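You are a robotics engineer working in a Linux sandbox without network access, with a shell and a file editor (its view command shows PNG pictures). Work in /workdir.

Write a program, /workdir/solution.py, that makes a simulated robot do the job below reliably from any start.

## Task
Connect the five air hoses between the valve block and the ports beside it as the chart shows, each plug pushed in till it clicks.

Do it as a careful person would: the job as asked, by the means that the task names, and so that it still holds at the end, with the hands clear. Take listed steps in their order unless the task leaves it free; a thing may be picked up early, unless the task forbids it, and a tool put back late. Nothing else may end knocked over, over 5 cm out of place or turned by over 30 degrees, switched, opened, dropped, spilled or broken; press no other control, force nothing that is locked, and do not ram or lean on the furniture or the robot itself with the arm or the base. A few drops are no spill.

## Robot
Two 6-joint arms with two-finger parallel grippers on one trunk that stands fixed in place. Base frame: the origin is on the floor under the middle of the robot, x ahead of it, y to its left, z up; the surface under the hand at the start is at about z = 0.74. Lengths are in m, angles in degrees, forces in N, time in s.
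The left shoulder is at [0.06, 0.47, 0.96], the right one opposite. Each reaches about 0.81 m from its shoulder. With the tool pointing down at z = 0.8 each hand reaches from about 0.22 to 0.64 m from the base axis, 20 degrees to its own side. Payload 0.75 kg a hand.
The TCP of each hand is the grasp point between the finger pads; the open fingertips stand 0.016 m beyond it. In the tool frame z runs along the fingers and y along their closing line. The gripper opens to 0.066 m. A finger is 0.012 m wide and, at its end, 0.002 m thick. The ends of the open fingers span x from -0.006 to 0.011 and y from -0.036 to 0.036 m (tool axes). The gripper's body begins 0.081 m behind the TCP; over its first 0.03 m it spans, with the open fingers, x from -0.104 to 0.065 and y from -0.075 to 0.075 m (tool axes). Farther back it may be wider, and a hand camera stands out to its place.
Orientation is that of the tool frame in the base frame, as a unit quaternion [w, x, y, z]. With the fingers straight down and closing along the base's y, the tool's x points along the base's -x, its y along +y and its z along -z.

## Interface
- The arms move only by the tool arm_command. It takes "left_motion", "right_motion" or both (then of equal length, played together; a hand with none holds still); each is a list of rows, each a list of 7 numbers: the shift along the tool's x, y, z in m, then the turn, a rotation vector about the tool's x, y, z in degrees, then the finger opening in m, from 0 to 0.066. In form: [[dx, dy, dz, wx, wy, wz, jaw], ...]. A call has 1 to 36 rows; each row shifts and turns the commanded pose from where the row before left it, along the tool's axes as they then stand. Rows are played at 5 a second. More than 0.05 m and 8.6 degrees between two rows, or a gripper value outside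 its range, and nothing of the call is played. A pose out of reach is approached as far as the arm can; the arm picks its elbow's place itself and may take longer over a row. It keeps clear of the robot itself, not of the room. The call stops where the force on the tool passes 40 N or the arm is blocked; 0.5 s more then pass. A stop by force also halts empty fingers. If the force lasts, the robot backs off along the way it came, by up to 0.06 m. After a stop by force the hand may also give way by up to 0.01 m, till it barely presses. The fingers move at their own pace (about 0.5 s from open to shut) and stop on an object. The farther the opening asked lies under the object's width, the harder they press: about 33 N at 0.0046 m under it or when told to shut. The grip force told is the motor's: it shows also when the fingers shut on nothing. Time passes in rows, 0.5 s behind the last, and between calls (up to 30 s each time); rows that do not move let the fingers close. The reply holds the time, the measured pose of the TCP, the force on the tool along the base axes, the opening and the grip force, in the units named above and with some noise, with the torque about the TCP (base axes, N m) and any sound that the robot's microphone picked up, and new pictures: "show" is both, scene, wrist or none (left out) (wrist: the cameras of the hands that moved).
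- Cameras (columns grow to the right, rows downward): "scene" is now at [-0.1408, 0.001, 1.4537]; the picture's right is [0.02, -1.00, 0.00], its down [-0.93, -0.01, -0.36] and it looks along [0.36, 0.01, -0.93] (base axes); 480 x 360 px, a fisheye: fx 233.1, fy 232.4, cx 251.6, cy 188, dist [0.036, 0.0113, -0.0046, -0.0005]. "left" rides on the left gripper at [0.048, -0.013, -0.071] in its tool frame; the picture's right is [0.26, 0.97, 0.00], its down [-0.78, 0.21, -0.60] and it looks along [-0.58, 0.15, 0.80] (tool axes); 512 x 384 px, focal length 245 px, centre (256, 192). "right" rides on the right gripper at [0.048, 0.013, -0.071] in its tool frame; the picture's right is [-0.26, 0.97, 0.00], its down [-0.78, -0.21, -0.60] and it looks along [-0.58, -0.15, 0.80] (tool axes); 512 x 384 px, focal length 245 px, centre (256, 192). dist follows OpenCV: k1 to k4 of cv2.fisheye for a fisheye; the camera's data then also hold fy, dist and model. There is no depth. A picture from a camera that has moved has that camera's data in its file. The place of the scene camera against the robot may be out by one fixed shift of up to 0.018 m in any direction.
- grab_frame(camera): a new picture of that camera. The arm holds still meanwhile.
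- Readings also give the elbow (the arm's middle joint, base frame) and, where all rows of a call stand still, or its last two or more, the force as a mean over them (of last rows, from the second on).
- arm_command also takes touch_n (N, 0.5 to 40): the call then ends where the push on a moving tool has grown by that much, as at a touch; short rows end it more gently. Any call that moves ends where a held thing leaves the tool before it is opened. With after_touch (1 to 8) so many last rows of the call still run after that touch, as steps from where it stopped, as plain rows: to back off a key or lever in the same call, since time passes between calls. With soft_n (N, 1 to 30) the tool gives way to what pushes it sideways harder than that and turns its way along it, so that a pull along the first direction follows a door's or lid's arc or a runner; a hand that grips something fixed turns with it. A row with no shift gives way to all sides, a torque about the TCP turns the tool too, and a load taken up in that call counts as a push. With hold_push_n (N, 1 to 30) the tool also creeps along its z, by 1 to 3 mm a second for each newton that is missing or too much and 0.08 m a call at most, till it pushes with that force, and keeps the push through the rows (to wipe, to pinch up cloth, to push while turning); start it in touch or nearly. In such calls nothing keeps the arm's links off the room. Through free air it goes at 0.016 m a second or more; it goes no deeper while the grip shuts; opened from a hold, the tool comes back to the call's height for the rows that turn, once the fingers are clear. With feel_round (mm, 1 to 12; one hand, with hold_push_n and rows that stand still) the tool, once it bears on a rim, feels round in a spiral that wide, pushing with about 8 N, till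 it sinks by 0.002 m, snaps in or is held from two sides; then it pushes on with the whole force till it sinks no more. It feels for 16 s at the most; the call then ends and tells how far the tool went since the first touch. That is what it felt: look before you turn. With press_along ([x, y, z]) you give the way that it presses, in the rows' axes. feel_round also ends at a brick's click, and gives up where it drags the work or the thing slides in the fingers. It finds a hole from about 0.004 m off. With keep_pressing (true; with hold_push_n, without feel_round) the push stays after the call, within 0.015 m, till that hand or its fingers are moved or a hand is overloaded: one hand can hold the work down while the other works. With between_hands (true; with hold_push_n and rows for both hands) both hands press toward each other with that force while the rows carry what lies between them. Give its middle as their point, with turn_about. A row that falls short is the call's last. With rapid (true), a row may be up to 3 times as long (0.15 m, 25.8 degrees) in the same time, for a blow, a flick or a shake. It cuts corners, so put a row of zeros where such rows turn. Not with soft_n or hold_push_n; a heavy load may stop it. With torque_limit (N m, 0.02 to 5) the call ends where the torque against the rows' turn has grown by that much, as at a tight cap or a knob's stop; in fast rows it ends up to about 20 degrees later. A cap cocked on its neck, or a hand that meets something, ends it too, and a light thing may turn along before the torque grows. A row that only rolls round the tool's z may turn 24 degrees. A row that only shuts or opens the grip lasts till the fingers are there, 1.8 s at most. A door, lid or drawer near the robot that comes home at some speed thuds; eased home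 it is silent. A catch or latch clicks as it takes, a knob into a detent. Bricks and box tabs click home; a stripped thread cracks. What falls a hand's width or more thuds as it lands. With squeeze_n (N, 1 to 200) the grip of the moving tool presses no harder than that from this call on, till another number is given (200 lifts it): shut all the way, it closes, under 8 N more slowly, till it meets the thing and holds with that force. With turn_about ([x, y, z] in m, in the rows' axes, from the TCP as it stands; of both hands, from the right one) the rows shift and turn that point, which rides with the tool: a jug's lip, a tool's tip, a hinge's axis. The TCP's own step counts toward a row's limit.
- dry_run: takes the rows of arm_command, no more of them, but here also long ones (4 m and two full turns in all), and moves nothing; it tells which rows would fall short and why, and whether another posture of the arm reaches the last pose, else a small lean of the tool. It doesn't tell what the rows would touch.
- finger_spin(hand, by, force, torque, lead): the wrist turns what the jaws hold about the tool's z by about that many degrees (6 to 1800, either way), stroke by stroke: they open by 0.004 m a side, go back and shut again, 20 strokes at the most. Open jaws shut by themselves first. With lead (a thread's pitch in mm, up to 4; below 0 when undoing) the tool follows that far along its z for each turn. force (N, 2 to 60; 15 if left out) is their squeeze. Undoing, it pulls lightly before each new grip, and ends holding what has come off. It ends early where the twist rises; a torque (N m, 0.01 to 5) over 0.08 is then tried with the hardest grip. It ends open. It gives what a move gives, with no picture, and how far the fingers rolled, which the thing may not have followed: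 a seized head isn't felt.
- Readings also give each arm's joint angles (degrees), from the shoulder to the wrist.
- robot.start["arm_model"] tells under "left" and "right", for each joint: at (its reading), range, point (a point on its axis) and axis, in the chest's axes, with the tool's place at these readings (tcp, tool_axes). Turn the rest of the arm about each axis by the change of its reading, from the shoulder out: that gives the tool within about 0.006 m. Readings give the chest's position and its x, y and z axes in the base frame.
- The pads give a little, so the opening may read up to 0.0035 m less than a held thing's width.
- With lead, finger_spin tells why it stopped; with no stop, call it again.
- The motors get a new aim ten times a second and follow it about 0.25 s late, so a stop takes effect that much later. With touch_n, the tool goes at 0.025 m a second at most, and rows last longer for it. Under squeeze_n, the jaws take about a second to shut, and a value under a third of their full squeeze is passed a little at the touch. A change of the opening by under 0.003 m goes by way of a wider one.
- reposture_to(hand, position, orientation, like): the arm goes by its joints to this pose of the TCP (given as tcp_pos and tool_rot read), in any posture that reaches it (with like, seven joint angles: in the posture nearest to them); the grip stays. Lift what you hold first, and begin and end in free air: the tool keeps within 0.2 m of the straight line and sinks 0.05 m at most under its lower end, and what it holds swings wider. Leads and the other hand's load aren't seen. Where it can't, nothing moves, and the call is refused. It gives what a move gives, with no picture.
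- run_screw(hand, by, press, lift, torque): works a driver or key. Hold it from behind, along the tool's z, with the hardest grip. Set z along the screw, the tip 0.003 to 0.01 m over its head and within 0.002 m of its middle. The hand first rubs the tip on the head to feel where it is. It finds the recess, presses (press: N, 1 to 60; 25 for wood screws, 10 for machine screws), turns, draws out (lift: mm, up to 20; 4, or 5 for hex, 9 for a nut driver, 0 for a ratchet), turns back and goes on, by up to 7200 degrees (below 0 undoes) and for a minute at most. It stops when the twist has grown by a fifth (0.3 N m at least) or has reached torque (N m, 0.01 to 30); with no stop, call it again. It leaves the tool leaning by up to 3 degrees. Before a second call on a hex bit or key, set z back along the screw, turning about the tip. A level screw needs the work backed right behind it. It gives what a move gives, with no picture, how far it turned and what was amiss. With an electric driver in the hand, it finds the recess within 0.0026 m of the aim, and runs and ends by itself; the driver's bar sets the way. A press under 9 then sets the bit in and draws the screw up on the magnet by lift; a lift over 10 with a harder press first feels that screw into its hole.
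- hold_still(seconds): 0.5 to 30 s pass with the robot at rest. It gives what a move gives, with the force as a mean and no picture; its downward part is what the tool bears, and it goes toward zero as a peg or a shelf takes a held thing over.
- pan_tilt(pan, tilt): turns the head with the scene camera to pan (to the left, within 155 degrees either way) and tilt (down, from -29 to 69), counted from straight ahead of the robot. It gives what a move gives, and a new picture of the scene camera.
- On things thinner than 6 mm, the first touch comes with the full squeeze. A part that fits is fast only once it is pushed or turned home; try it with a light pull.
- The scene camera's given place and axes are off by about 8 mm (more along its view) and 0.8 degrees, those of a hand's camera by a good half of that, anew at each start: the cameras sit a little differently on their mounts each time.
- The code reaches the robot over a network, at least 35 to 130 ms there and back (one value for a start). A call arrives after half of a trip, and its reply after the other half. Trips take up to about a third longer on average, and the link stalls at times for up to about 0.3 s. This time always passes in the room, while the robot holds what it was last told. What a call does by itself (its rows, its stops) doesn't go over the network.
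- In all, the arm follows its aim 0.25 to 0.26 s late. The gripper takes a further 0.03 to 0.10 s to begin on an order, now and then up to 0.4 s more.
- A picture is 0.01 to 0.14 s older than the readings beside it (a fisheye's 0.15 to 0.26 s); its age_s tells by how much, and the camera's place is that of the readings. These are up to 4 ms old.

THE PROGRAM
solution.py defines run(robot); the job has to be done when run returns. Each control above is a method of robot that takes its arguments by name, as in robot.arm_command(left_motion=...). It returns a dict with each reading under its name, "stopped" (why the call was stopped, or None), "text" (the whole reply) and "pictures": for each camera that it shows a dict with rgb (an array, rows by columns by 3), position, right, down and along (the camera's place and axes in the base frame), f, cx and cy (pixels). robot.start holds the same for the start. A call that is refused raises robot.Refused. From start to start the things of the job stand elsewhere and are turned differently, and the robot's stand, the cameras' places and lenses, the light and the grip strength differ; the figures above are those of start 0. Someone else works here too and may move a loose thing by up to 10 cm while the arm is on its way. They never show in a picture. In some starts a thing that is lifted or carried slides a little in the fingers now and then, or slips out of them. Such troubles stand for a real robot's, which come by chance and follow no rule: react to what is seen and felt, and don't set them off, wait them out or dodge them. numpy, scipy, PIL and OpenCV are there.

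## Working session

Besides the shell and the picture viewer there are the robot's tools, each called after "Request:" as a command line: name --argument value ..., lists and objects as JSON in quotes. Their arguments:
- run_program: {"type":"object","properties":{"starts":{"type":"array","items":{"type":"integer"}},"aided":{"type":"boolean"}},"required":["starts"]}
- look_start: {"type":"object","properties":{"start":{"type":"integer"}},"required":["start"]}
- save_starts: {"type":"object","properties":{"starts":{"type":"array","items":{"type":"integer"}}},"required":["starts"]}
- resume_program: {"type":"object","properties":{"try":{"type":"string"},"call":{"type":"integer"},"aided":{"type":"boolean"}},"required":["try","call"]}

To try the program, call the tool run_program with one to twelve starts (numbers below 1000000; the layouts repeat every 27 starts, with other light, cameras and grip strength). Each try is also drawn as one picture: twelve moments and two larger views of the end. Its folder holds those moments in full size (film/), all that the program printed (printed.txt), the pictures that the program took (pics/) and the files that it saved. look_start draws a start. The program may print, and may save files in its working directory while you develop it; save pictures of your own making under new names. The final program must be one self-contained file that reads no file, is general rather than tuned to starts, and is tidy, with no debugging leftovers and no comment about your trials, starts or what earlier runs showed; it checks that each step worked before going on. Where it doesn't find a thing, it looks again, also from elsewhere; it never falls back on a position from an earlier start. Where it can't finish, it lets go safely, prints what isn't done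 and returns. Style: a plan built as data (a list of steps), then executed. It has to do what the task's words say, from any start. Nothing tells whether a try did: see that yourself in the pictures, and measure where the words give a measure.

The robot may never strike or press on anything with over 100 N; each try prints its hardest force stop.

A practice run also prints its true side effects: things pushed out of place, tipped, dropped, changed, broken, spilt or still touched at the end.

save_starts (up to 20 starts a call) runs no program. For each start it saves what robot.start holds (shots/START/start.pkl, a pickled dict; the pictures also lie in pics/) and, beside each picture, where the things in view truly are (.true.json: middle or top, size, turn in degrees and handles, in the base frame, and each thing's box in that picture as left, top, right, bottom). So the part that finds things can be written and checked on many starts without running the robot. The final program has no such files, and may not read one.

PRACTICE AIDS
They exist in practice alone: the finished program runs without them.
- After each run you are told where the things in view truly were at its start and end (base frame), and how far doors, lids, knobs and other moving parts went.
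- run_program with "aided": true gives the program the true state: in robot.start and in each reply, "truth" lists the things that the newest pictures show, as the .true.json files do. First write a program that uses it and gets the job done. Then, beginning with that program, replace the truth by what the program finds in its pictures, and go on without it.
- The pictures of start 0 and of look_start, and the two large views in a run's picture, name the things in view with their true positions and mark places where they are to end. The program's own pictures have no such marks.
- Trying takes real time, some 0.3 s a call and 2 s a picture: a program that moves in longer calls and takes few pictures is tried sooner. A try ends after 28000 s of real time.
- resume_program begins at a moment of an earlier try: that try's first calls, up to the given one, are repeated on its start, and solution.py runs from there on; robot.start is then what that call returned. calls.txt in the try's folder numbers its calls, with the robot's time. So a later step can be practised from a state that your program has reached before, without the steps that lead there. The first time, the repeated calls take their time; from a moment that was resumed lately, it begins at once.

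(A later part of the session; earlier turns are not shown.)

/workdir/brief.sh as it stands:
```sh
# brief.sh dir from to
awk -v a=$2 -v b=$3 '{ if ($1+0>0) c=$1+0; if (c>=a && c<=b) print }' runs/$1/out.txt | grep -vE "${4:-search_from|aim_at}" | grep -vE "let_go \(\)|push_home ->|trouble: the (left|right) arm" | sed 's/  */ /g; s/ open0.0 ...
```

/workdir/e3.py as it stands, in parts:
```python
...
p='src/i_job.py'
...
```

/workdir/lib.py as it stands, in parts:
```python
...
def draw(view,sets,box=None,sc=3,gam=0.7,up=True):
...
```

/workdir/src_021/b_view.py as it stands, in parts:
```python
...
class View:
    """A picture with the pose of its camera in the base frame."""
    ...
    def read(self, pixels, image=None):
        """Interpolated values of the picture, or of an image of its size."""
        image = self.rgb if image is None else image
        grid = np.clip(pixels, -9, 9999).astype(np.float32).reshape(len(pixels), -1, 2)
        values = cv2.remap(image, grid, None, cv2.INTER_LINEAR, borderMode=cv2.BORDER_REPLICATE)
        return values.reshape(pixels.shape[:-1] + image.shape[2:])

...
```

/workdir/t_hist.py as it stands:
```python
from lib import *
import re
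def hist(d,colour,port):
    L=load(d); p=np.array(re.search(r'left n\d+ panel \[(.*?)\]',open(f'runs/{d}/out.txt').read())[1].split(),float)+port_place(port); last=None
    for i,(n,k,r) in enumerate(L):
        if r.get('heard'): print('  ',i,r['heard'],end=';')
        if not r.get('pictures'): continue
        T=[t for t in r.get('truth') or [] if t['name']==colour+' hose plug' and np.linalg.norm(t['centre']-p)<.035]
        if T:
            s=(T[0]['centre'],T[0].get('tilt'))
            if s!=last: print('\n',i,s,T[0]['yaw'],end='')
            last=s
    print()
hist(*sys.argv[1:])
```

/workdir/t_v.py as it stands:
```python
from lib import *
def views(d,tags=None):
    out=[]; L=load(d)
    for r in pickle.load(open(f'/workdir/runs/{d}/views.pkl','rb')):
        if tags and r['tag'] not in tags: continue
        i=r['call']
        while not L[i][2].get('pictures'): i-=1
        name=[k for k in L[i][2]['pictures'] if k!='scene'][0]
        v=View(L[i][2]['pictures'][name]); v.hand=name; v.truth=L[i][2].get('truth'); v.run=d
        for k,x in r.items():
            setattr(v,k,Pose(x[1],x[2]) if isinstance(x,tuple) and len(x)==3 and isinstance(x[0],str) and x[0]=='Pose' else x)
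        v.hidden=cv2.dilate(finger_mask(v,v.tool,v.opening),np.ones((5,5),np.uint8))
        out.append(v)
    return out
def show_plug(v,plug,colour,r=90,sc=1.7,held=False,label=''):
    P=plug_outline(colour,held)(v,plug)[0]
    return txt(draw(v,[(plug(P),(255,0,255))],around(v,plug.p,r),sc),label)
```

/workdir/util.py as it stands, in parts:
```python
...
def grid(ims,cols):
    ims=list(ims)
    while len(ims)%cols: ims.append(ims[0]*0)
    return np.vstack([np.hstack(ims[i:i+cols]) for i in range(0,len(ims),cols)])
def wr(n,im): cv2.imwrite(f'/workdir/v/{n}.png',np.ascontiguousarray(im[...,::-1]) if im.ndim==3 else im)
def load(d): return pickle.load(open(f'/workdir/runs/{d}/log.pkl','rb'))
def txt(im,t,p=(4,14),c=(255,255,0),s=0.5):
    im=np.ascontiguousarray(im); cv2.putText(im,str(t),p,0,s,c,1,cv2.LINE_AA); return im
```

```bash
cd /workdir && cat > t_calls.py <<'E'
from util import *
import sys
d,h,a,b=sys.argv[1],sys.argv[2],int(sys.argv[3]),int(sys.argv[4]); L=load(d)
for i in range(a,b+1):
    n,k,r=L[i]; m=k.get(h+'_motion')
    print(i,n[:3],len(m) if m else '',(np.array(r[h+'_tcp_pos'])*1000).round(1),r[h+'_contact_force'],r[h+'_opening'],r[h+'_grasp_force'],r.get('heard') or '',(r['stopped'] or '')[:60])
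E
python t_calls.py 021_start12 right 563 573; python t_calls.py 020_start7 right 555 566; python t_hist.py 020_start7 white SUCK; python t_calls.py 021_start3 right 364 382;  python t_calls.py 021_start3 right 392 408; python t_hist.py 021_start3 yellow EJECT; grep -n "pop" runs/02*/out.txt | cut -c1-100
```

```text
563 arm 13 [481.  -73.5 835.3] [-4.2, -4.2, 0.8] 0.0289 0.1  
564 arm 2 [490.5 -71.7 815.5] [-3.9, -4.9, 1.7] 0.0289 0.0  
565 arm 10 [490.6 -71.9 794.6] [-0.8, 0.3, 3.2] 0.0289 0.0  
566 arm 4 [490.6 -72.1 794.3] [-2.6, -1.4, 2.9] 0.0157 33.0  
567 arm 2 [490.5 -72.1 794.2] [5.6, 10.5, -6.2] 0.0157 32.8  
568 arm 2 [490.5 -72.1 794.3] [0.6, 8.8, -7.0] 0.0157 32.8  
569 arm 2 [490.6 -72.1 794.4] [-4.2, 5.2, -6.0] 0.0154 32.9  
570 arm 2 [491.1 -71.8 794.9] [-7.1, 8.4, -5.0] 0.0154 33.2  
571 arm 3 [491.1 -71.9 795.2] [3.6, 2.5, -6.2] 0.0154 33.5  
572 arm 4 [490.9 -71.4 797.4] [2.0, 0.8, -2.8] 0.0265 0.1  
573 arm 5 [477.7 -71.2 833.7] [5.1, 5.7, -2.9] 0.0265 0.1  
555 arm 13 [ 480.5 -301.8  831.1] [-3.8, -2.3, 1.2] 0.0292 0.0  
556 arm 2 [ 493.2 -300.7  811.2] [-3.6, -1.6, 1.2] 0.0292 0.0  
557 arm 9 [ 495.3 -300.1  793.6] [0.3, -0.4, 2.8] 0.0292 0.1  
558 arm 4 [ 495.3 -300.1  793.4] [-0.3, -1.2, 4.6] 0.0151 28.1  
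559 arm 2 [ 495.5 -300.1  793.4] [-10.6, -3.3, 2.5] 0.0151 27.8  
560 arm 2 [ 496.8 -300.2  793.3] [-14.0, -3.9, 1.3] 0.0151 27.8  
561 arm 2 [ 498.2 -300.4  793.4] [-9.4, 0.6, 0.0] 0.0151 27.8  
562 arm 2 [ 499.2 -300.1  792.8] [-19.6, -2.6, -0.3] 0.0151 28.1  
563 arm 2 [ 499.1 -300.4  793. ] [-7.7, -3.2, 5.6] 0.0151 28.0  
564 arm 4 [ 498.8 -300.2  792.7] [-0.9, 0.0, 0.2] 0.0259 0.1  
565 arm 5 [ 486.1 -298.2  827.2] [3.9, 2.0, -2.7] 0.0259 0.1  
566 arm 4 [ 485.7 -298.5  827.2] [-1.5, -1.1, -0.2] 0.0659 0.1  
   148 snap;   181 snap;   236 snap;   265 snap;   296 snap;
 300 ([0.499, -0.295, 0.785], 91) -90.0   385 snap;   419 snap;
 446 ([0.498, -0.294, 0.785], 91) -92.0
 456 ([0.495, -0.295, 0.785], 89) -91.0   473 snap;   505 snap;   537 snap;
 565 ([0.499, -0.295, 0.785], 90) -90.0
364 arm 2 [ 487.3 -320.8  795.2] [-4.1, -1.4, 0.6] 0.0153 24.4  
365 arm 2 [ 489.4 -321.2  795.3] [-4.8, -2.1, 0.8] 0.0153 25.4  
366 arm 2 [ 492.1 -321.8  795.9] [-8.1, -2.0, 3.1] 0.0153 25.3  
367 arm 2 [ 495.1 -321.8  795.7] [-6.1, -3.0, 5.1] 0.0153 24.7  
368 arm 2 [ 496.1 -321.7  795.8] [-10.9, -3.8, 7.2] 0.0153 24.8  
369 arm 2 [ 497.  -321.9  795.7] [-11.4, -2.1, 5.2] 0.0153 24.9  
370 arm 2 [ 497.5 -322.   795.6] [-13.6, -2.5, 6.7] 0.0153 24.8  
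371 arm 2 [ 497.6 -322.   795.6] [-16.5, -3.1, 5.5] 0.0153 25.2  
372 arm 2 [ 497.7 -322.   795.5] [-21.7, -4.3, 7.2] 0.0153 25.7  
373 arm 2 [ 497.7 -322.   795.6] [-21.9, -3.4, 4.8] 0.0153 24.8  
374 arm 2 [ 497.8 -321.9  795.6] [-20.5, -0.8, 4.4] 0.0153 25.4  
375 arm 2 [ 497.9 -321.9  795.5] [-26.3, -3.7, 2.6] 0.0153 25.2  
376 arm 2 [ 497.9 -321.8  795.7] [-23.7, -1.8, -1.1] 0.0153 24.6  
377 arm 2 [ 498.  -321.8  795.6] [-27.0, -2.3, 2.3] 0.0153 25.3  
378 arm 2 [ 498.1 -321.7  795.6] [-32.8, -3.1, 0.9] 0.0153 25.3  
379 arm 2 [ 498.2 -321.7  795.6] [-29.9, -0.4, 3.8] 0.0153 24.9  
380 arm 2 [ 498.5 -321.6  795.5] [-35.0, -3.1, 2.1] 0.0153 24.9  
381 arm 2 [ 498.5 -321.5  795.6] [-32.0, -1.8, -0.5] 0.0153 25.4  
382 arm 2 [ 497.9 -321.6  795.6] [4.6, 2.5, -3.0] 0.0153 24.7  
392 arm 2 [ 488.8 -321.3  794.3] [-7.8, -2.6, 2.7] 0.0153 25.2  
393 arm 2 [ 489.  -321.6  794.4] [-7.3, -2.6, 3.5] 0.0153 25.3  
394 arm 2 [ 491.8 -322.2  795.5] [-7.6, -1.1, 0.8] 0.0153 24.8  
395 arm 2 [ 494.7 -321.7  795.7] [-7.1, -2.5, 0.7] 0.0153 25.1  
396 arm 2 [ 496.  -321.9  795.8] [-11.5, -2.4, 2.0] 0.0153 25.0  
397 arm 2 [ 497.2 -322.1  795.8] [-15.1, -3.3, 4.2] 0.0153 24.9  
398 arm 2 [ 497.6 -322.1  795.8] [-16.1, -2.5, 3.2] 0.0153 25.1  
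399 arm 2 [ 497.9 -322.   795.8] [-21.7, -4.6, 7.4] 0.0153 25.1  
400 arm 2 [ 498.  -321.9  795.8] [-24.4, -3.4, 7.1] 0.0153 25.1  
401 arm 2 [ 498.3 -321.8  795.7] [-22.8, -1.3, 8.3] 0.0153 25.1  
402 arm 2 [ 498.3 -321.7  795.7] [-26.8, -4.1, 6.4] 0.0153 24.9  
403 arm 2 [ 498.3 -321.7  795.8] [-29.8, -3.7, 2.0] 0.0153 25.3  
404 arm 2 [ 498.5 -321.6  795.5] [-35.0, -4.0, 7.7] 0.0153 24.8  
405 arm 2 [ 498.5 -321.6  795.5] [-33.9, -3.7, 4.7] 0.0153 24.7  
406 arm 2 [ 498.6 -321.6  795.5] [-34.3, -3.0, 5.7] 0.0153 24.6  
407 arm 2 [ 498.6 -321.6  795.5] [-39.5, -4.8, 6.5] 0.0153 25.0  
408 arm 2 [ 498.1 -321.5  795.7] [-4.4, -0.9, 5.8] 0.0153 24.7  stopped in row 1 (right hand): the force on the tool passed 
   109 snap;   147 snap;   180 snap;   211 snap;   242 snap;   271 snap;   308 snap;   341 snap;
 360 ([0.474, -0.326, 0.784], 90) -89.0
 385 ([0.473, -0.325, 0.784], 90) -88.0
 387 ([0.474, -0.326, 0.785], 90) -89.0
runs/020_start15/out.txt:238: 427  ! pop  
runs/020_start25/out.txt:100: 207  ! pop  
runs/021_start2/out.txt:123: 232    ! pop  
```

```bash
cd /workdir && cat > t_feed.py <<'E'
import re,glob,sys
rows=[]
for d in sorted(sum([glob.glob('runs/'+a+'*') for a in sys.argv[1:]],[])):
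    T=open(d+'/out.txt').read().split('\n')
    for j,l in enumerate(T):
        m=re.search(r'push_home \((\w+) (\w+)',l)
        if m: port=m[2]
        m=re.search(r'G\((\w) ',l)
        if m: h=m[1]
        if 'feed ->' in l:
            m=re.search(r'held\[(.*?)\] p(-?\d+)',T[j-1]); P=[int(x) for x in re.findall(r'P(\d+)',l.split('*')[0])]
            if not m: continue
            last=l.split('*')[0].split()[-1 if '*' in l else -2]
            rows.append((d[5:],l.split()[0],port,h,m[1],int(m[2]),'True' in l,max(P or [0]),last))
print(len(rows))
for r in rows:
    if not r[6] or r[7]>=12 or r[5]<13: print(*r)
E
python t_feed.py 019 020 021
```

```text
287
019_start1 562 5 l  2.8 -0.1 11.9 21 True 12 14.1,0.9,-0.9P12
019_start11 286 FOLD l  2.  -0.2 10.1 21 True 12 11.8,-0.8,-0.8P12
019_start11 376 3 r 3.1 0.2 8.5 22 True 12 13.9,-0.1,-0.1P12
019_start17 196 1 l  3.  -0.8  8.6 29 True 18 10.3,-0.5,-0.7P18
019_start17 367 BACK l  1.8 -0.4  7.1 22 False 5 0.6,-1.4,-2.2P5
019_start17 481 4 l  3.9 -0.2  7.9 22 True 12 12.9,-0.7,0.4P12
019_start18 420 3 r 1.9 0.2 9.3 29 True 12 11.5,1.0,-0.2P12
019_start22 244 2 r  4.   0.1 10.7 33 True 12 13.3,1.4,-0.1P12
019_start22 377 3 r 2.2 0.1 8.4 21 True 12 14.8,0.9,-0.5P12
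019_start22 441 4 r  4.  -0.1  7.6 18 True 12 13.2,1.3,0.2P12
019_start7 127 1 r  5.   0.2 10.7 30 True 12 13.0,0.3,0.4P12
019_start7 522 BLOW r 3.2 0.2 8.5 23 False 0 -6.0,11.3,-0.3
019_start7 556 BLOW r  3. -0.  9. 21 False 0 -5.9,10.9,-0.5
019_start7 590 BLOW r 3.5 0.  8.5 22 False 0 -5.3,11.0,1.1
019_start8 205 2 r 3.8 0.3 7.6 32 True 12 13.0,-0.7,0.1P12
019_start9 282 3 r 2.8 0.1 9.3 27 False 5 -0.5,5.0,1.9P5
020_start0 442 4 r 3.4 0.1 7.6 22 False 5 -1.1,2.9,-1.4P5
020_start15 210 2 l  2.9 -0.   9.5 20 True 12 12.7,-1.0,0.0P12
020_start15 664 3 r  5.4  0.1 11.5 31 True 14 12.7,-0.6,-0.0P14
020_start22 175 2 r 8.1 0.2 9.4 33 True 14 13.6,1.6,-0.2P14
020_start25 186 3 l  2.7 -0.1  8.2 21 True 12 12.4,-0.5,-0.7P12
020_start25 386 EJECT r 4.7 0.1 7.9 19 False 5 -1.5,1.0,-3.0P5
020_start25 437 4 r 5.2 0.3 7.  31 True 12 11.5,1.2,0.5P12
020_start6 234 3 r 5.2 0.1 7.1 29 True 14 13.4,1.6,0.1P14
020_start7 183 2 r  3.2  0.3 12.6 22 True 12 13.1,1.0,-0.7P12
020_start7 238 BACK l  2.5 -0.1  8.9 21 True 12 13.4,-0.5,0.1P12
020_start7 387 1 r 4.4 0.2 9.2 19 True 12 13.3,0.4,0.5P12
020_start9 243 3 r 4.6 0.2 7.7 29 True 12 13.3,0.7,-0.4P12
020_start9 591 4 r 3.7 0.2 9.8 21 False 5 -1.8,4.6,-1.0P5
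020_start9 613 4 r 3.7 0.1 9.8 21 True 12 12.4,0.7,0.3P12
021_start1 304 SUCK r 7.  0.3 7.1 21 True 14 11.7,0.4,0.9P14
021_start10 345 BLOW r  2.9 -0.1  9.  20 True 12 12.6,0.3,0.1P12
021_start11 560 4 r 6.3 0.1 9.2 23 True 16 12.3,0.1,-0.2P16
021_start16 169 2 l  1.7 -0.1  9.5 22 True 12 12.6,0.7,-0.1P12
021_start16 202 3 r 4.1 0.3 9.1 32 False 5 -0.8,3.3,1.1P5
021_start16 283 1 l  1.9 -0.1  8.4 20 True 12 11.8,0.3,0.5P12
021_start16 462 4 r 2.8 0.1 8.7 13 True 12 12.7,-0.1,0.6P12
021_start2 150 FOLD l  3.9 -0.2 12.1 21 True 12 13.0,-0.9,0.5P12
021_start2 460 4 r 3.7 0.1 7.6 21 True 12 12.6,0.2,0.4P12
021_start3 213 BACK l -2.1 -0.1 10.2 22 True 12 12.9,-0.5,-0.4P12
021_start3 382 EJECT r 5.3 0.1 8.5 10 False 22 9.5,-0.9,0.2P22
021_start4 156 2 r 4.2 0.2 7.7 31 True 12 13.4,0.1,0.4P12
021_start4 404 5 r  2.4  0.  11.1 22 True 12 14.1,-0.5,-0.3P12
021_start4 440 EJECT r 2.9 0.1 8.7 22 True 12 11.8,-0.3,0.2P12
021_start4 481 4 r 3.7 0.  8.1 19 True 14 11.3,-0.1,0.7P14
021_start5 150 2 r 3.7 0.1 8.2 21 True 12 13.5,-0.1,-0.7P12
021_start8 205 3 r 4.8 0.1 7.8 19 True 12 14.5,-0.2,-0.1P12
021_start8 494 4 r 2.7 0.1 8.6 19 True 12 12.3,-0.4,0.6P12
```

```bash
cd /workdir && python - <<'E'
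from t_v import *
ims=[]
V=views('021_start3',['aim'])
for v in (V[-6],V[-1]): ims.append(draw(v,[],sc=1.25))
V=[v for v in views('021_start10',['seated']) if v.port=='EJECT']
ims.append(draw(V[-1],[],sc=1.25))
L=load('021_start10')
P=[r['pictures']['right'] for n,k,r in L[:16] if 'right' in (r.get('pictures') or {})]
ims.append(draw(View(P[7]),[],sc=1.25))
wr('a',grid(ims,2))
E
```

```text
(no output)
```

View /workdir/v/a.png

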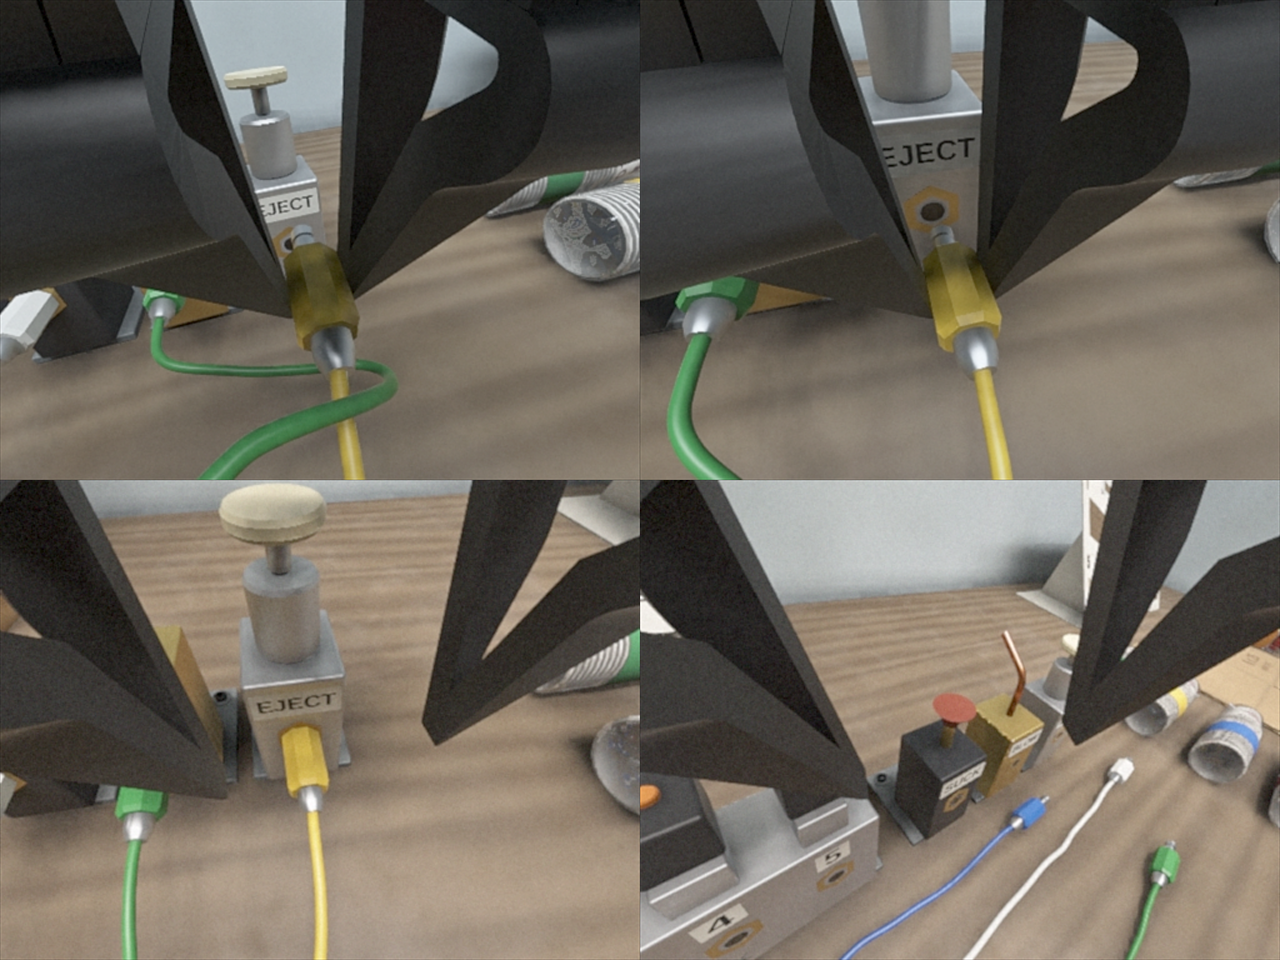

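```bash
cd /workdir && for d in 021_start11 021_start12; do echo $d; grep -v "search_from" runs/$d/out.txt | grep -B7 -A2 -E "passed its limit [0-9]|out of reach" | sed 's/  */ /g' | cut -c1-190; done; sh brief.sh 021_start2 215 240; sh brief.sh 021_start12 296 335
```

```text
021_start11
 415 push_home -> True
 427 pick (yellow <-79 -230 7.8 h-74 t-0> (EJECT -1))
 427 choose -> (True G(r f0 p22 l0 j29 room6 ease28))
 428 spot_plug -> <-81 -233 10.6 h-72 t0> crowd0.00 err[-5.3 -3.4 -0.4] -1 tilt90
 428 choose -> (False G(r f0 p22 l0 j29 room7 ease29))
 435 pick -> True held[ 4.3 0.1 10.5] p22 met0.63 open0.0153 err[-5.3 -2.4 0.5] -2 tilt89
 435 draw_through (<-183 214 7.3 h90 t1> (4 1))
 436 ! None row 11 (right hand): the force on the tool passed its limit 1, the hardest at 46 N
 trouble: the right arm was stopped in row 11 (right hand): the force on the tool passed its limit at 46 N (the readings are from after the stop); the commanded pose is now the measured one
 436 let_go ()
--
 500 aim_at -> tip[-55.3 0.1 33.7] d[ 0.8 -0.3 1.3] met0.64 held[ 3.3 0.1 11.3] p32 met0.66 open0.0157
 501 aim_at -> tip[-25. -0.9 8.7] d[0.4 0.6 0.4] met0.69 held[ 3.7 0.3 11.4] p32 met0.65 open0.0153
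 502 aim_at -> tip[-13.1 -0.8 0.9] d[ 0.3 0.2 -0. ] met0.71 held[ 3.9 0.3 11.2] p32 met0.65 open0.0153
 518 feed -> True -9.9,-0.5,0.2 -7.2,0.1,-0.3 -5.0,0.6,-0.8 -1.9,-0.1,-0.4 0.9,0.1,0.4 2.5,0.2,0.3 4.7,0.1,0.2 6.6,0.1,0.3 7.1,-0.1,-0.3 7.6,-0.0,-0.1P2 8.1,-0.0,-0.2P4 9.8,0.1,-0.2P6 10.4,0
 518 push_home -> True
 528 pick (yellow <-266 -72 7.6 h62 t-0> (4 1))
 528 choose -> (True G(r f0 p22 l-16 j29 room196 ease10))
 trouble: the right arm was sent out of reach
 529 let_go ()
 532 pick (yellow <-266 -72 7.7 h63 t-0> (4 1))
021_start12
 219 feed -> True -9.2,0.2,0.0 -6.9,0.5,-0.3 -4.1,-0.8,0.1 -1.5,0.2,-0.6 1.4,0.3,-0.4 3.4,-0.3,0.3 5.4,-0.3,0.1 7.0,-0.2,0.1 
 224 pick (red <-144 214 7.6 h113 t1> (BACK 1))
 224 choose -> (False G(l f0 p0 l0 j29 room54 ease8))
 225 spot_plug -> <-146 216 9.2 h107 t-0> crowd0.01 err[ 0.5 -0.3 -1.5] 0 tilt90
 225 choose -> (False G(l f0 p0 l0 j29 room56 ease14))
 231 pick -> False held[ 1.9 -0. 6.7] p-1 met0.72 open0.0154 err[ 1.1 -0.3 -0.4] 1 tilt91
 231 set_down (red (BACK 1))
 232 ! pop 
 233 ! None the force on the tool changed by as much 
 233 go -> True off[0.6 0.3 2. ] 0 F[-0.7 0.8 4.7] open0.0154
 236 set_down -> <-196 260 8.0 h107 t0>
 238 pick (red <-199 256 7.8 h110 t1> (BACK 1))
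 238 choose -> (True G(l f0 p22 l8 j29 room65 ease10))
 239 spot_plug -> <-199 258 15.7 h111 t1> crowd0.05 err[ 0.3 -0.9 0. ] 3 tilt94
 239 choose -> (False G(l f0 p22 l0 j29 room77 ease3))
 300 pick (white <-135 141 7.4 h123 t0> (1 1))
 300 choose -> (True G(r f0 p22 l0 j29 room35 ease6))
 301 spot_plug -> <-137 142 10.3 h118 t-0> crowd0.28 err[-3.4 1.6 -0.4] 0 tilt90
 301 choose -> (False G(r f0 p22 l0 j29 room38 ease8))
 301 is_covered -> COVERED
 301 pick_by_hose (white <-137 142 10.3 h118 t-0>)
 304 choose -> (<-85 30 6.0 h105 t0>)
 304 choose -> (False G(r f0 p0 l0 j19 room11 ease13))
 306 spot_hose -> <-85 30 6.0 h105 t0>
 306 choose -> (False G(r f0 p0 l0 j19 room11 ease13))
 311 close_on -> open0.0035
 312 go -> off[-1.9 7.1 4. ] 2 F[ 6.7 8.2 -2.2] open0.0035
 312 pick -> False held[-118.4 21.4 6. ] p0 met0.7 open0.0035 err[-36. 35.7 15.1] 9 tilt82
 312 set_down (white (1 1))
 313 ! None the force on the tool passed its limit 1, the hardest at 46 N
 315 go -> False off[-1.1 2.8 0.5] 1 F[ 5.5 7.7 -3.7] open0.0032
 316 go -> False off[1. 1.9 2.6] 0 F[2.4 3.3 2.6] open0.0035
 323 pick (white <-136 135 7.5 h98 t1> (1 1))
 323 choose -> (True G(r f0 p22 l0 j29 room37 ease13))
 324 spot_plug -> <-138 135 10.4 h99 t-3> crowd0.21 err[-3.1 1.7 -0.3] -2 tilt90
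 324 choose -> (False G(r f0 p22 l4 j29 room41 ease10))
 324 is_covered -> COVERED
 324 pick_by_hose (white <-138 135 10.4 h99 t-3>)
 326 choose -> (<-129 69 6.0 h90 t0>)
 326 choose -> (False G(r f0 p18 l0 j19 room28 ease20))
 327 spot_hose -> <-131 73 6.0 h90 t0>
 327 choose -> (False G(r f0 p18 l-4 j19 room37 ease21))
 329 ! None the force on the tool changed by as muc 1, the hardest at 46 N
 329 go -> True off[-1.1 -0.2 3.2] 0 F[ 0.6 -0.3 4. ] open0.0189
 333 ! None the held thing left the tool; the comma 1, the hardest at 46 N
 334 ! None the held thing left the tool; the comma 1, the hardest at 46 N
 335 ! None ght hand): the held thing left the tool; the commanded pose 1, the hardest at 46 N
```

```bash
cd /workdir && cat > t_pics.py <<'E'
from lib import *
ims=[]; cache={}
for a in sys.argv[1:]:
    d,cs=a.split(':'); L=load(d)
    for c in cs.split(','):
        i=int(c)
        while not L[i][2].get('pictures'): i+=1
        p=[p for k,p in L[i][2]['pictures'].items()][0]
        ims.append(txt(draw(View(p),[],sc=1 if len(sys.argv)<9 else .8),f'{d[4:]} {i}'))
if len(ims)>6: ims=[cv2.resize(i,(384,288),interpolation=cv2.INTER_AREA) for i in ims]
wr('a',grid(ims,3 if len(ims)<=6 else 4))
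E
python t_pics.py 021_start11:426,428,435,443 021_start12:304,306,311,318 021_start2:223,225,231,236; python t_calls.py 021_start11 right 434 441; python - <<'E'
from util import *
L=load('021_start11'); print([v for k,v in L[529][2].items() if 'reach' in k], L[529][2]['right_joint angles'], L[529][2]['right_tcp_pos'])
E
```

```text
434 arm 4 [ 432.2 -302.2  760.8] [1.6, 1.2, 1.5] 0.0153 24.4  
435 arm 6 [ 403.1 -300.9  781. ] [3.6, 2.1, -2.3] 0.0153 23.6  
436 arm 20 [ 361.8 -357.2  862.5] [4.7, 2.1, -5.0] 0.0152 24.0  stopped in row 11 (right hand): the force on the tool passed
437 rep  [ 363.  -355.9  859.9] [6.0, 4.6, -5.4] 0.0152 24.3  
438 arm 2 [ 363.4 -355.2  863. ] [9.3, 5.3, -5.0] 0.0152 23.8  
439 arm 20 [ 362.4 -355.9  763.1] [-1.5, -0.5, 1.8] 0.0152 23.9  
440 arm 4 [ 364.5 -354.2  763.2] [0.8, 0.6, 0.9] 0.0259 0.1  
441 arm 5 [ 358.5 -345.3  792. ] [2.5, 0.7, -2.5] 0.0261 0.1  
["row 17 (row 17: the arm would meet the robot's body; short by 0.014 m and 2.0 degrees)"] [75.1, 8.2, 0.0, 132.8, -55.1, 23.0, 58.6] [0.2172, -0.1272, 0.8447]
```

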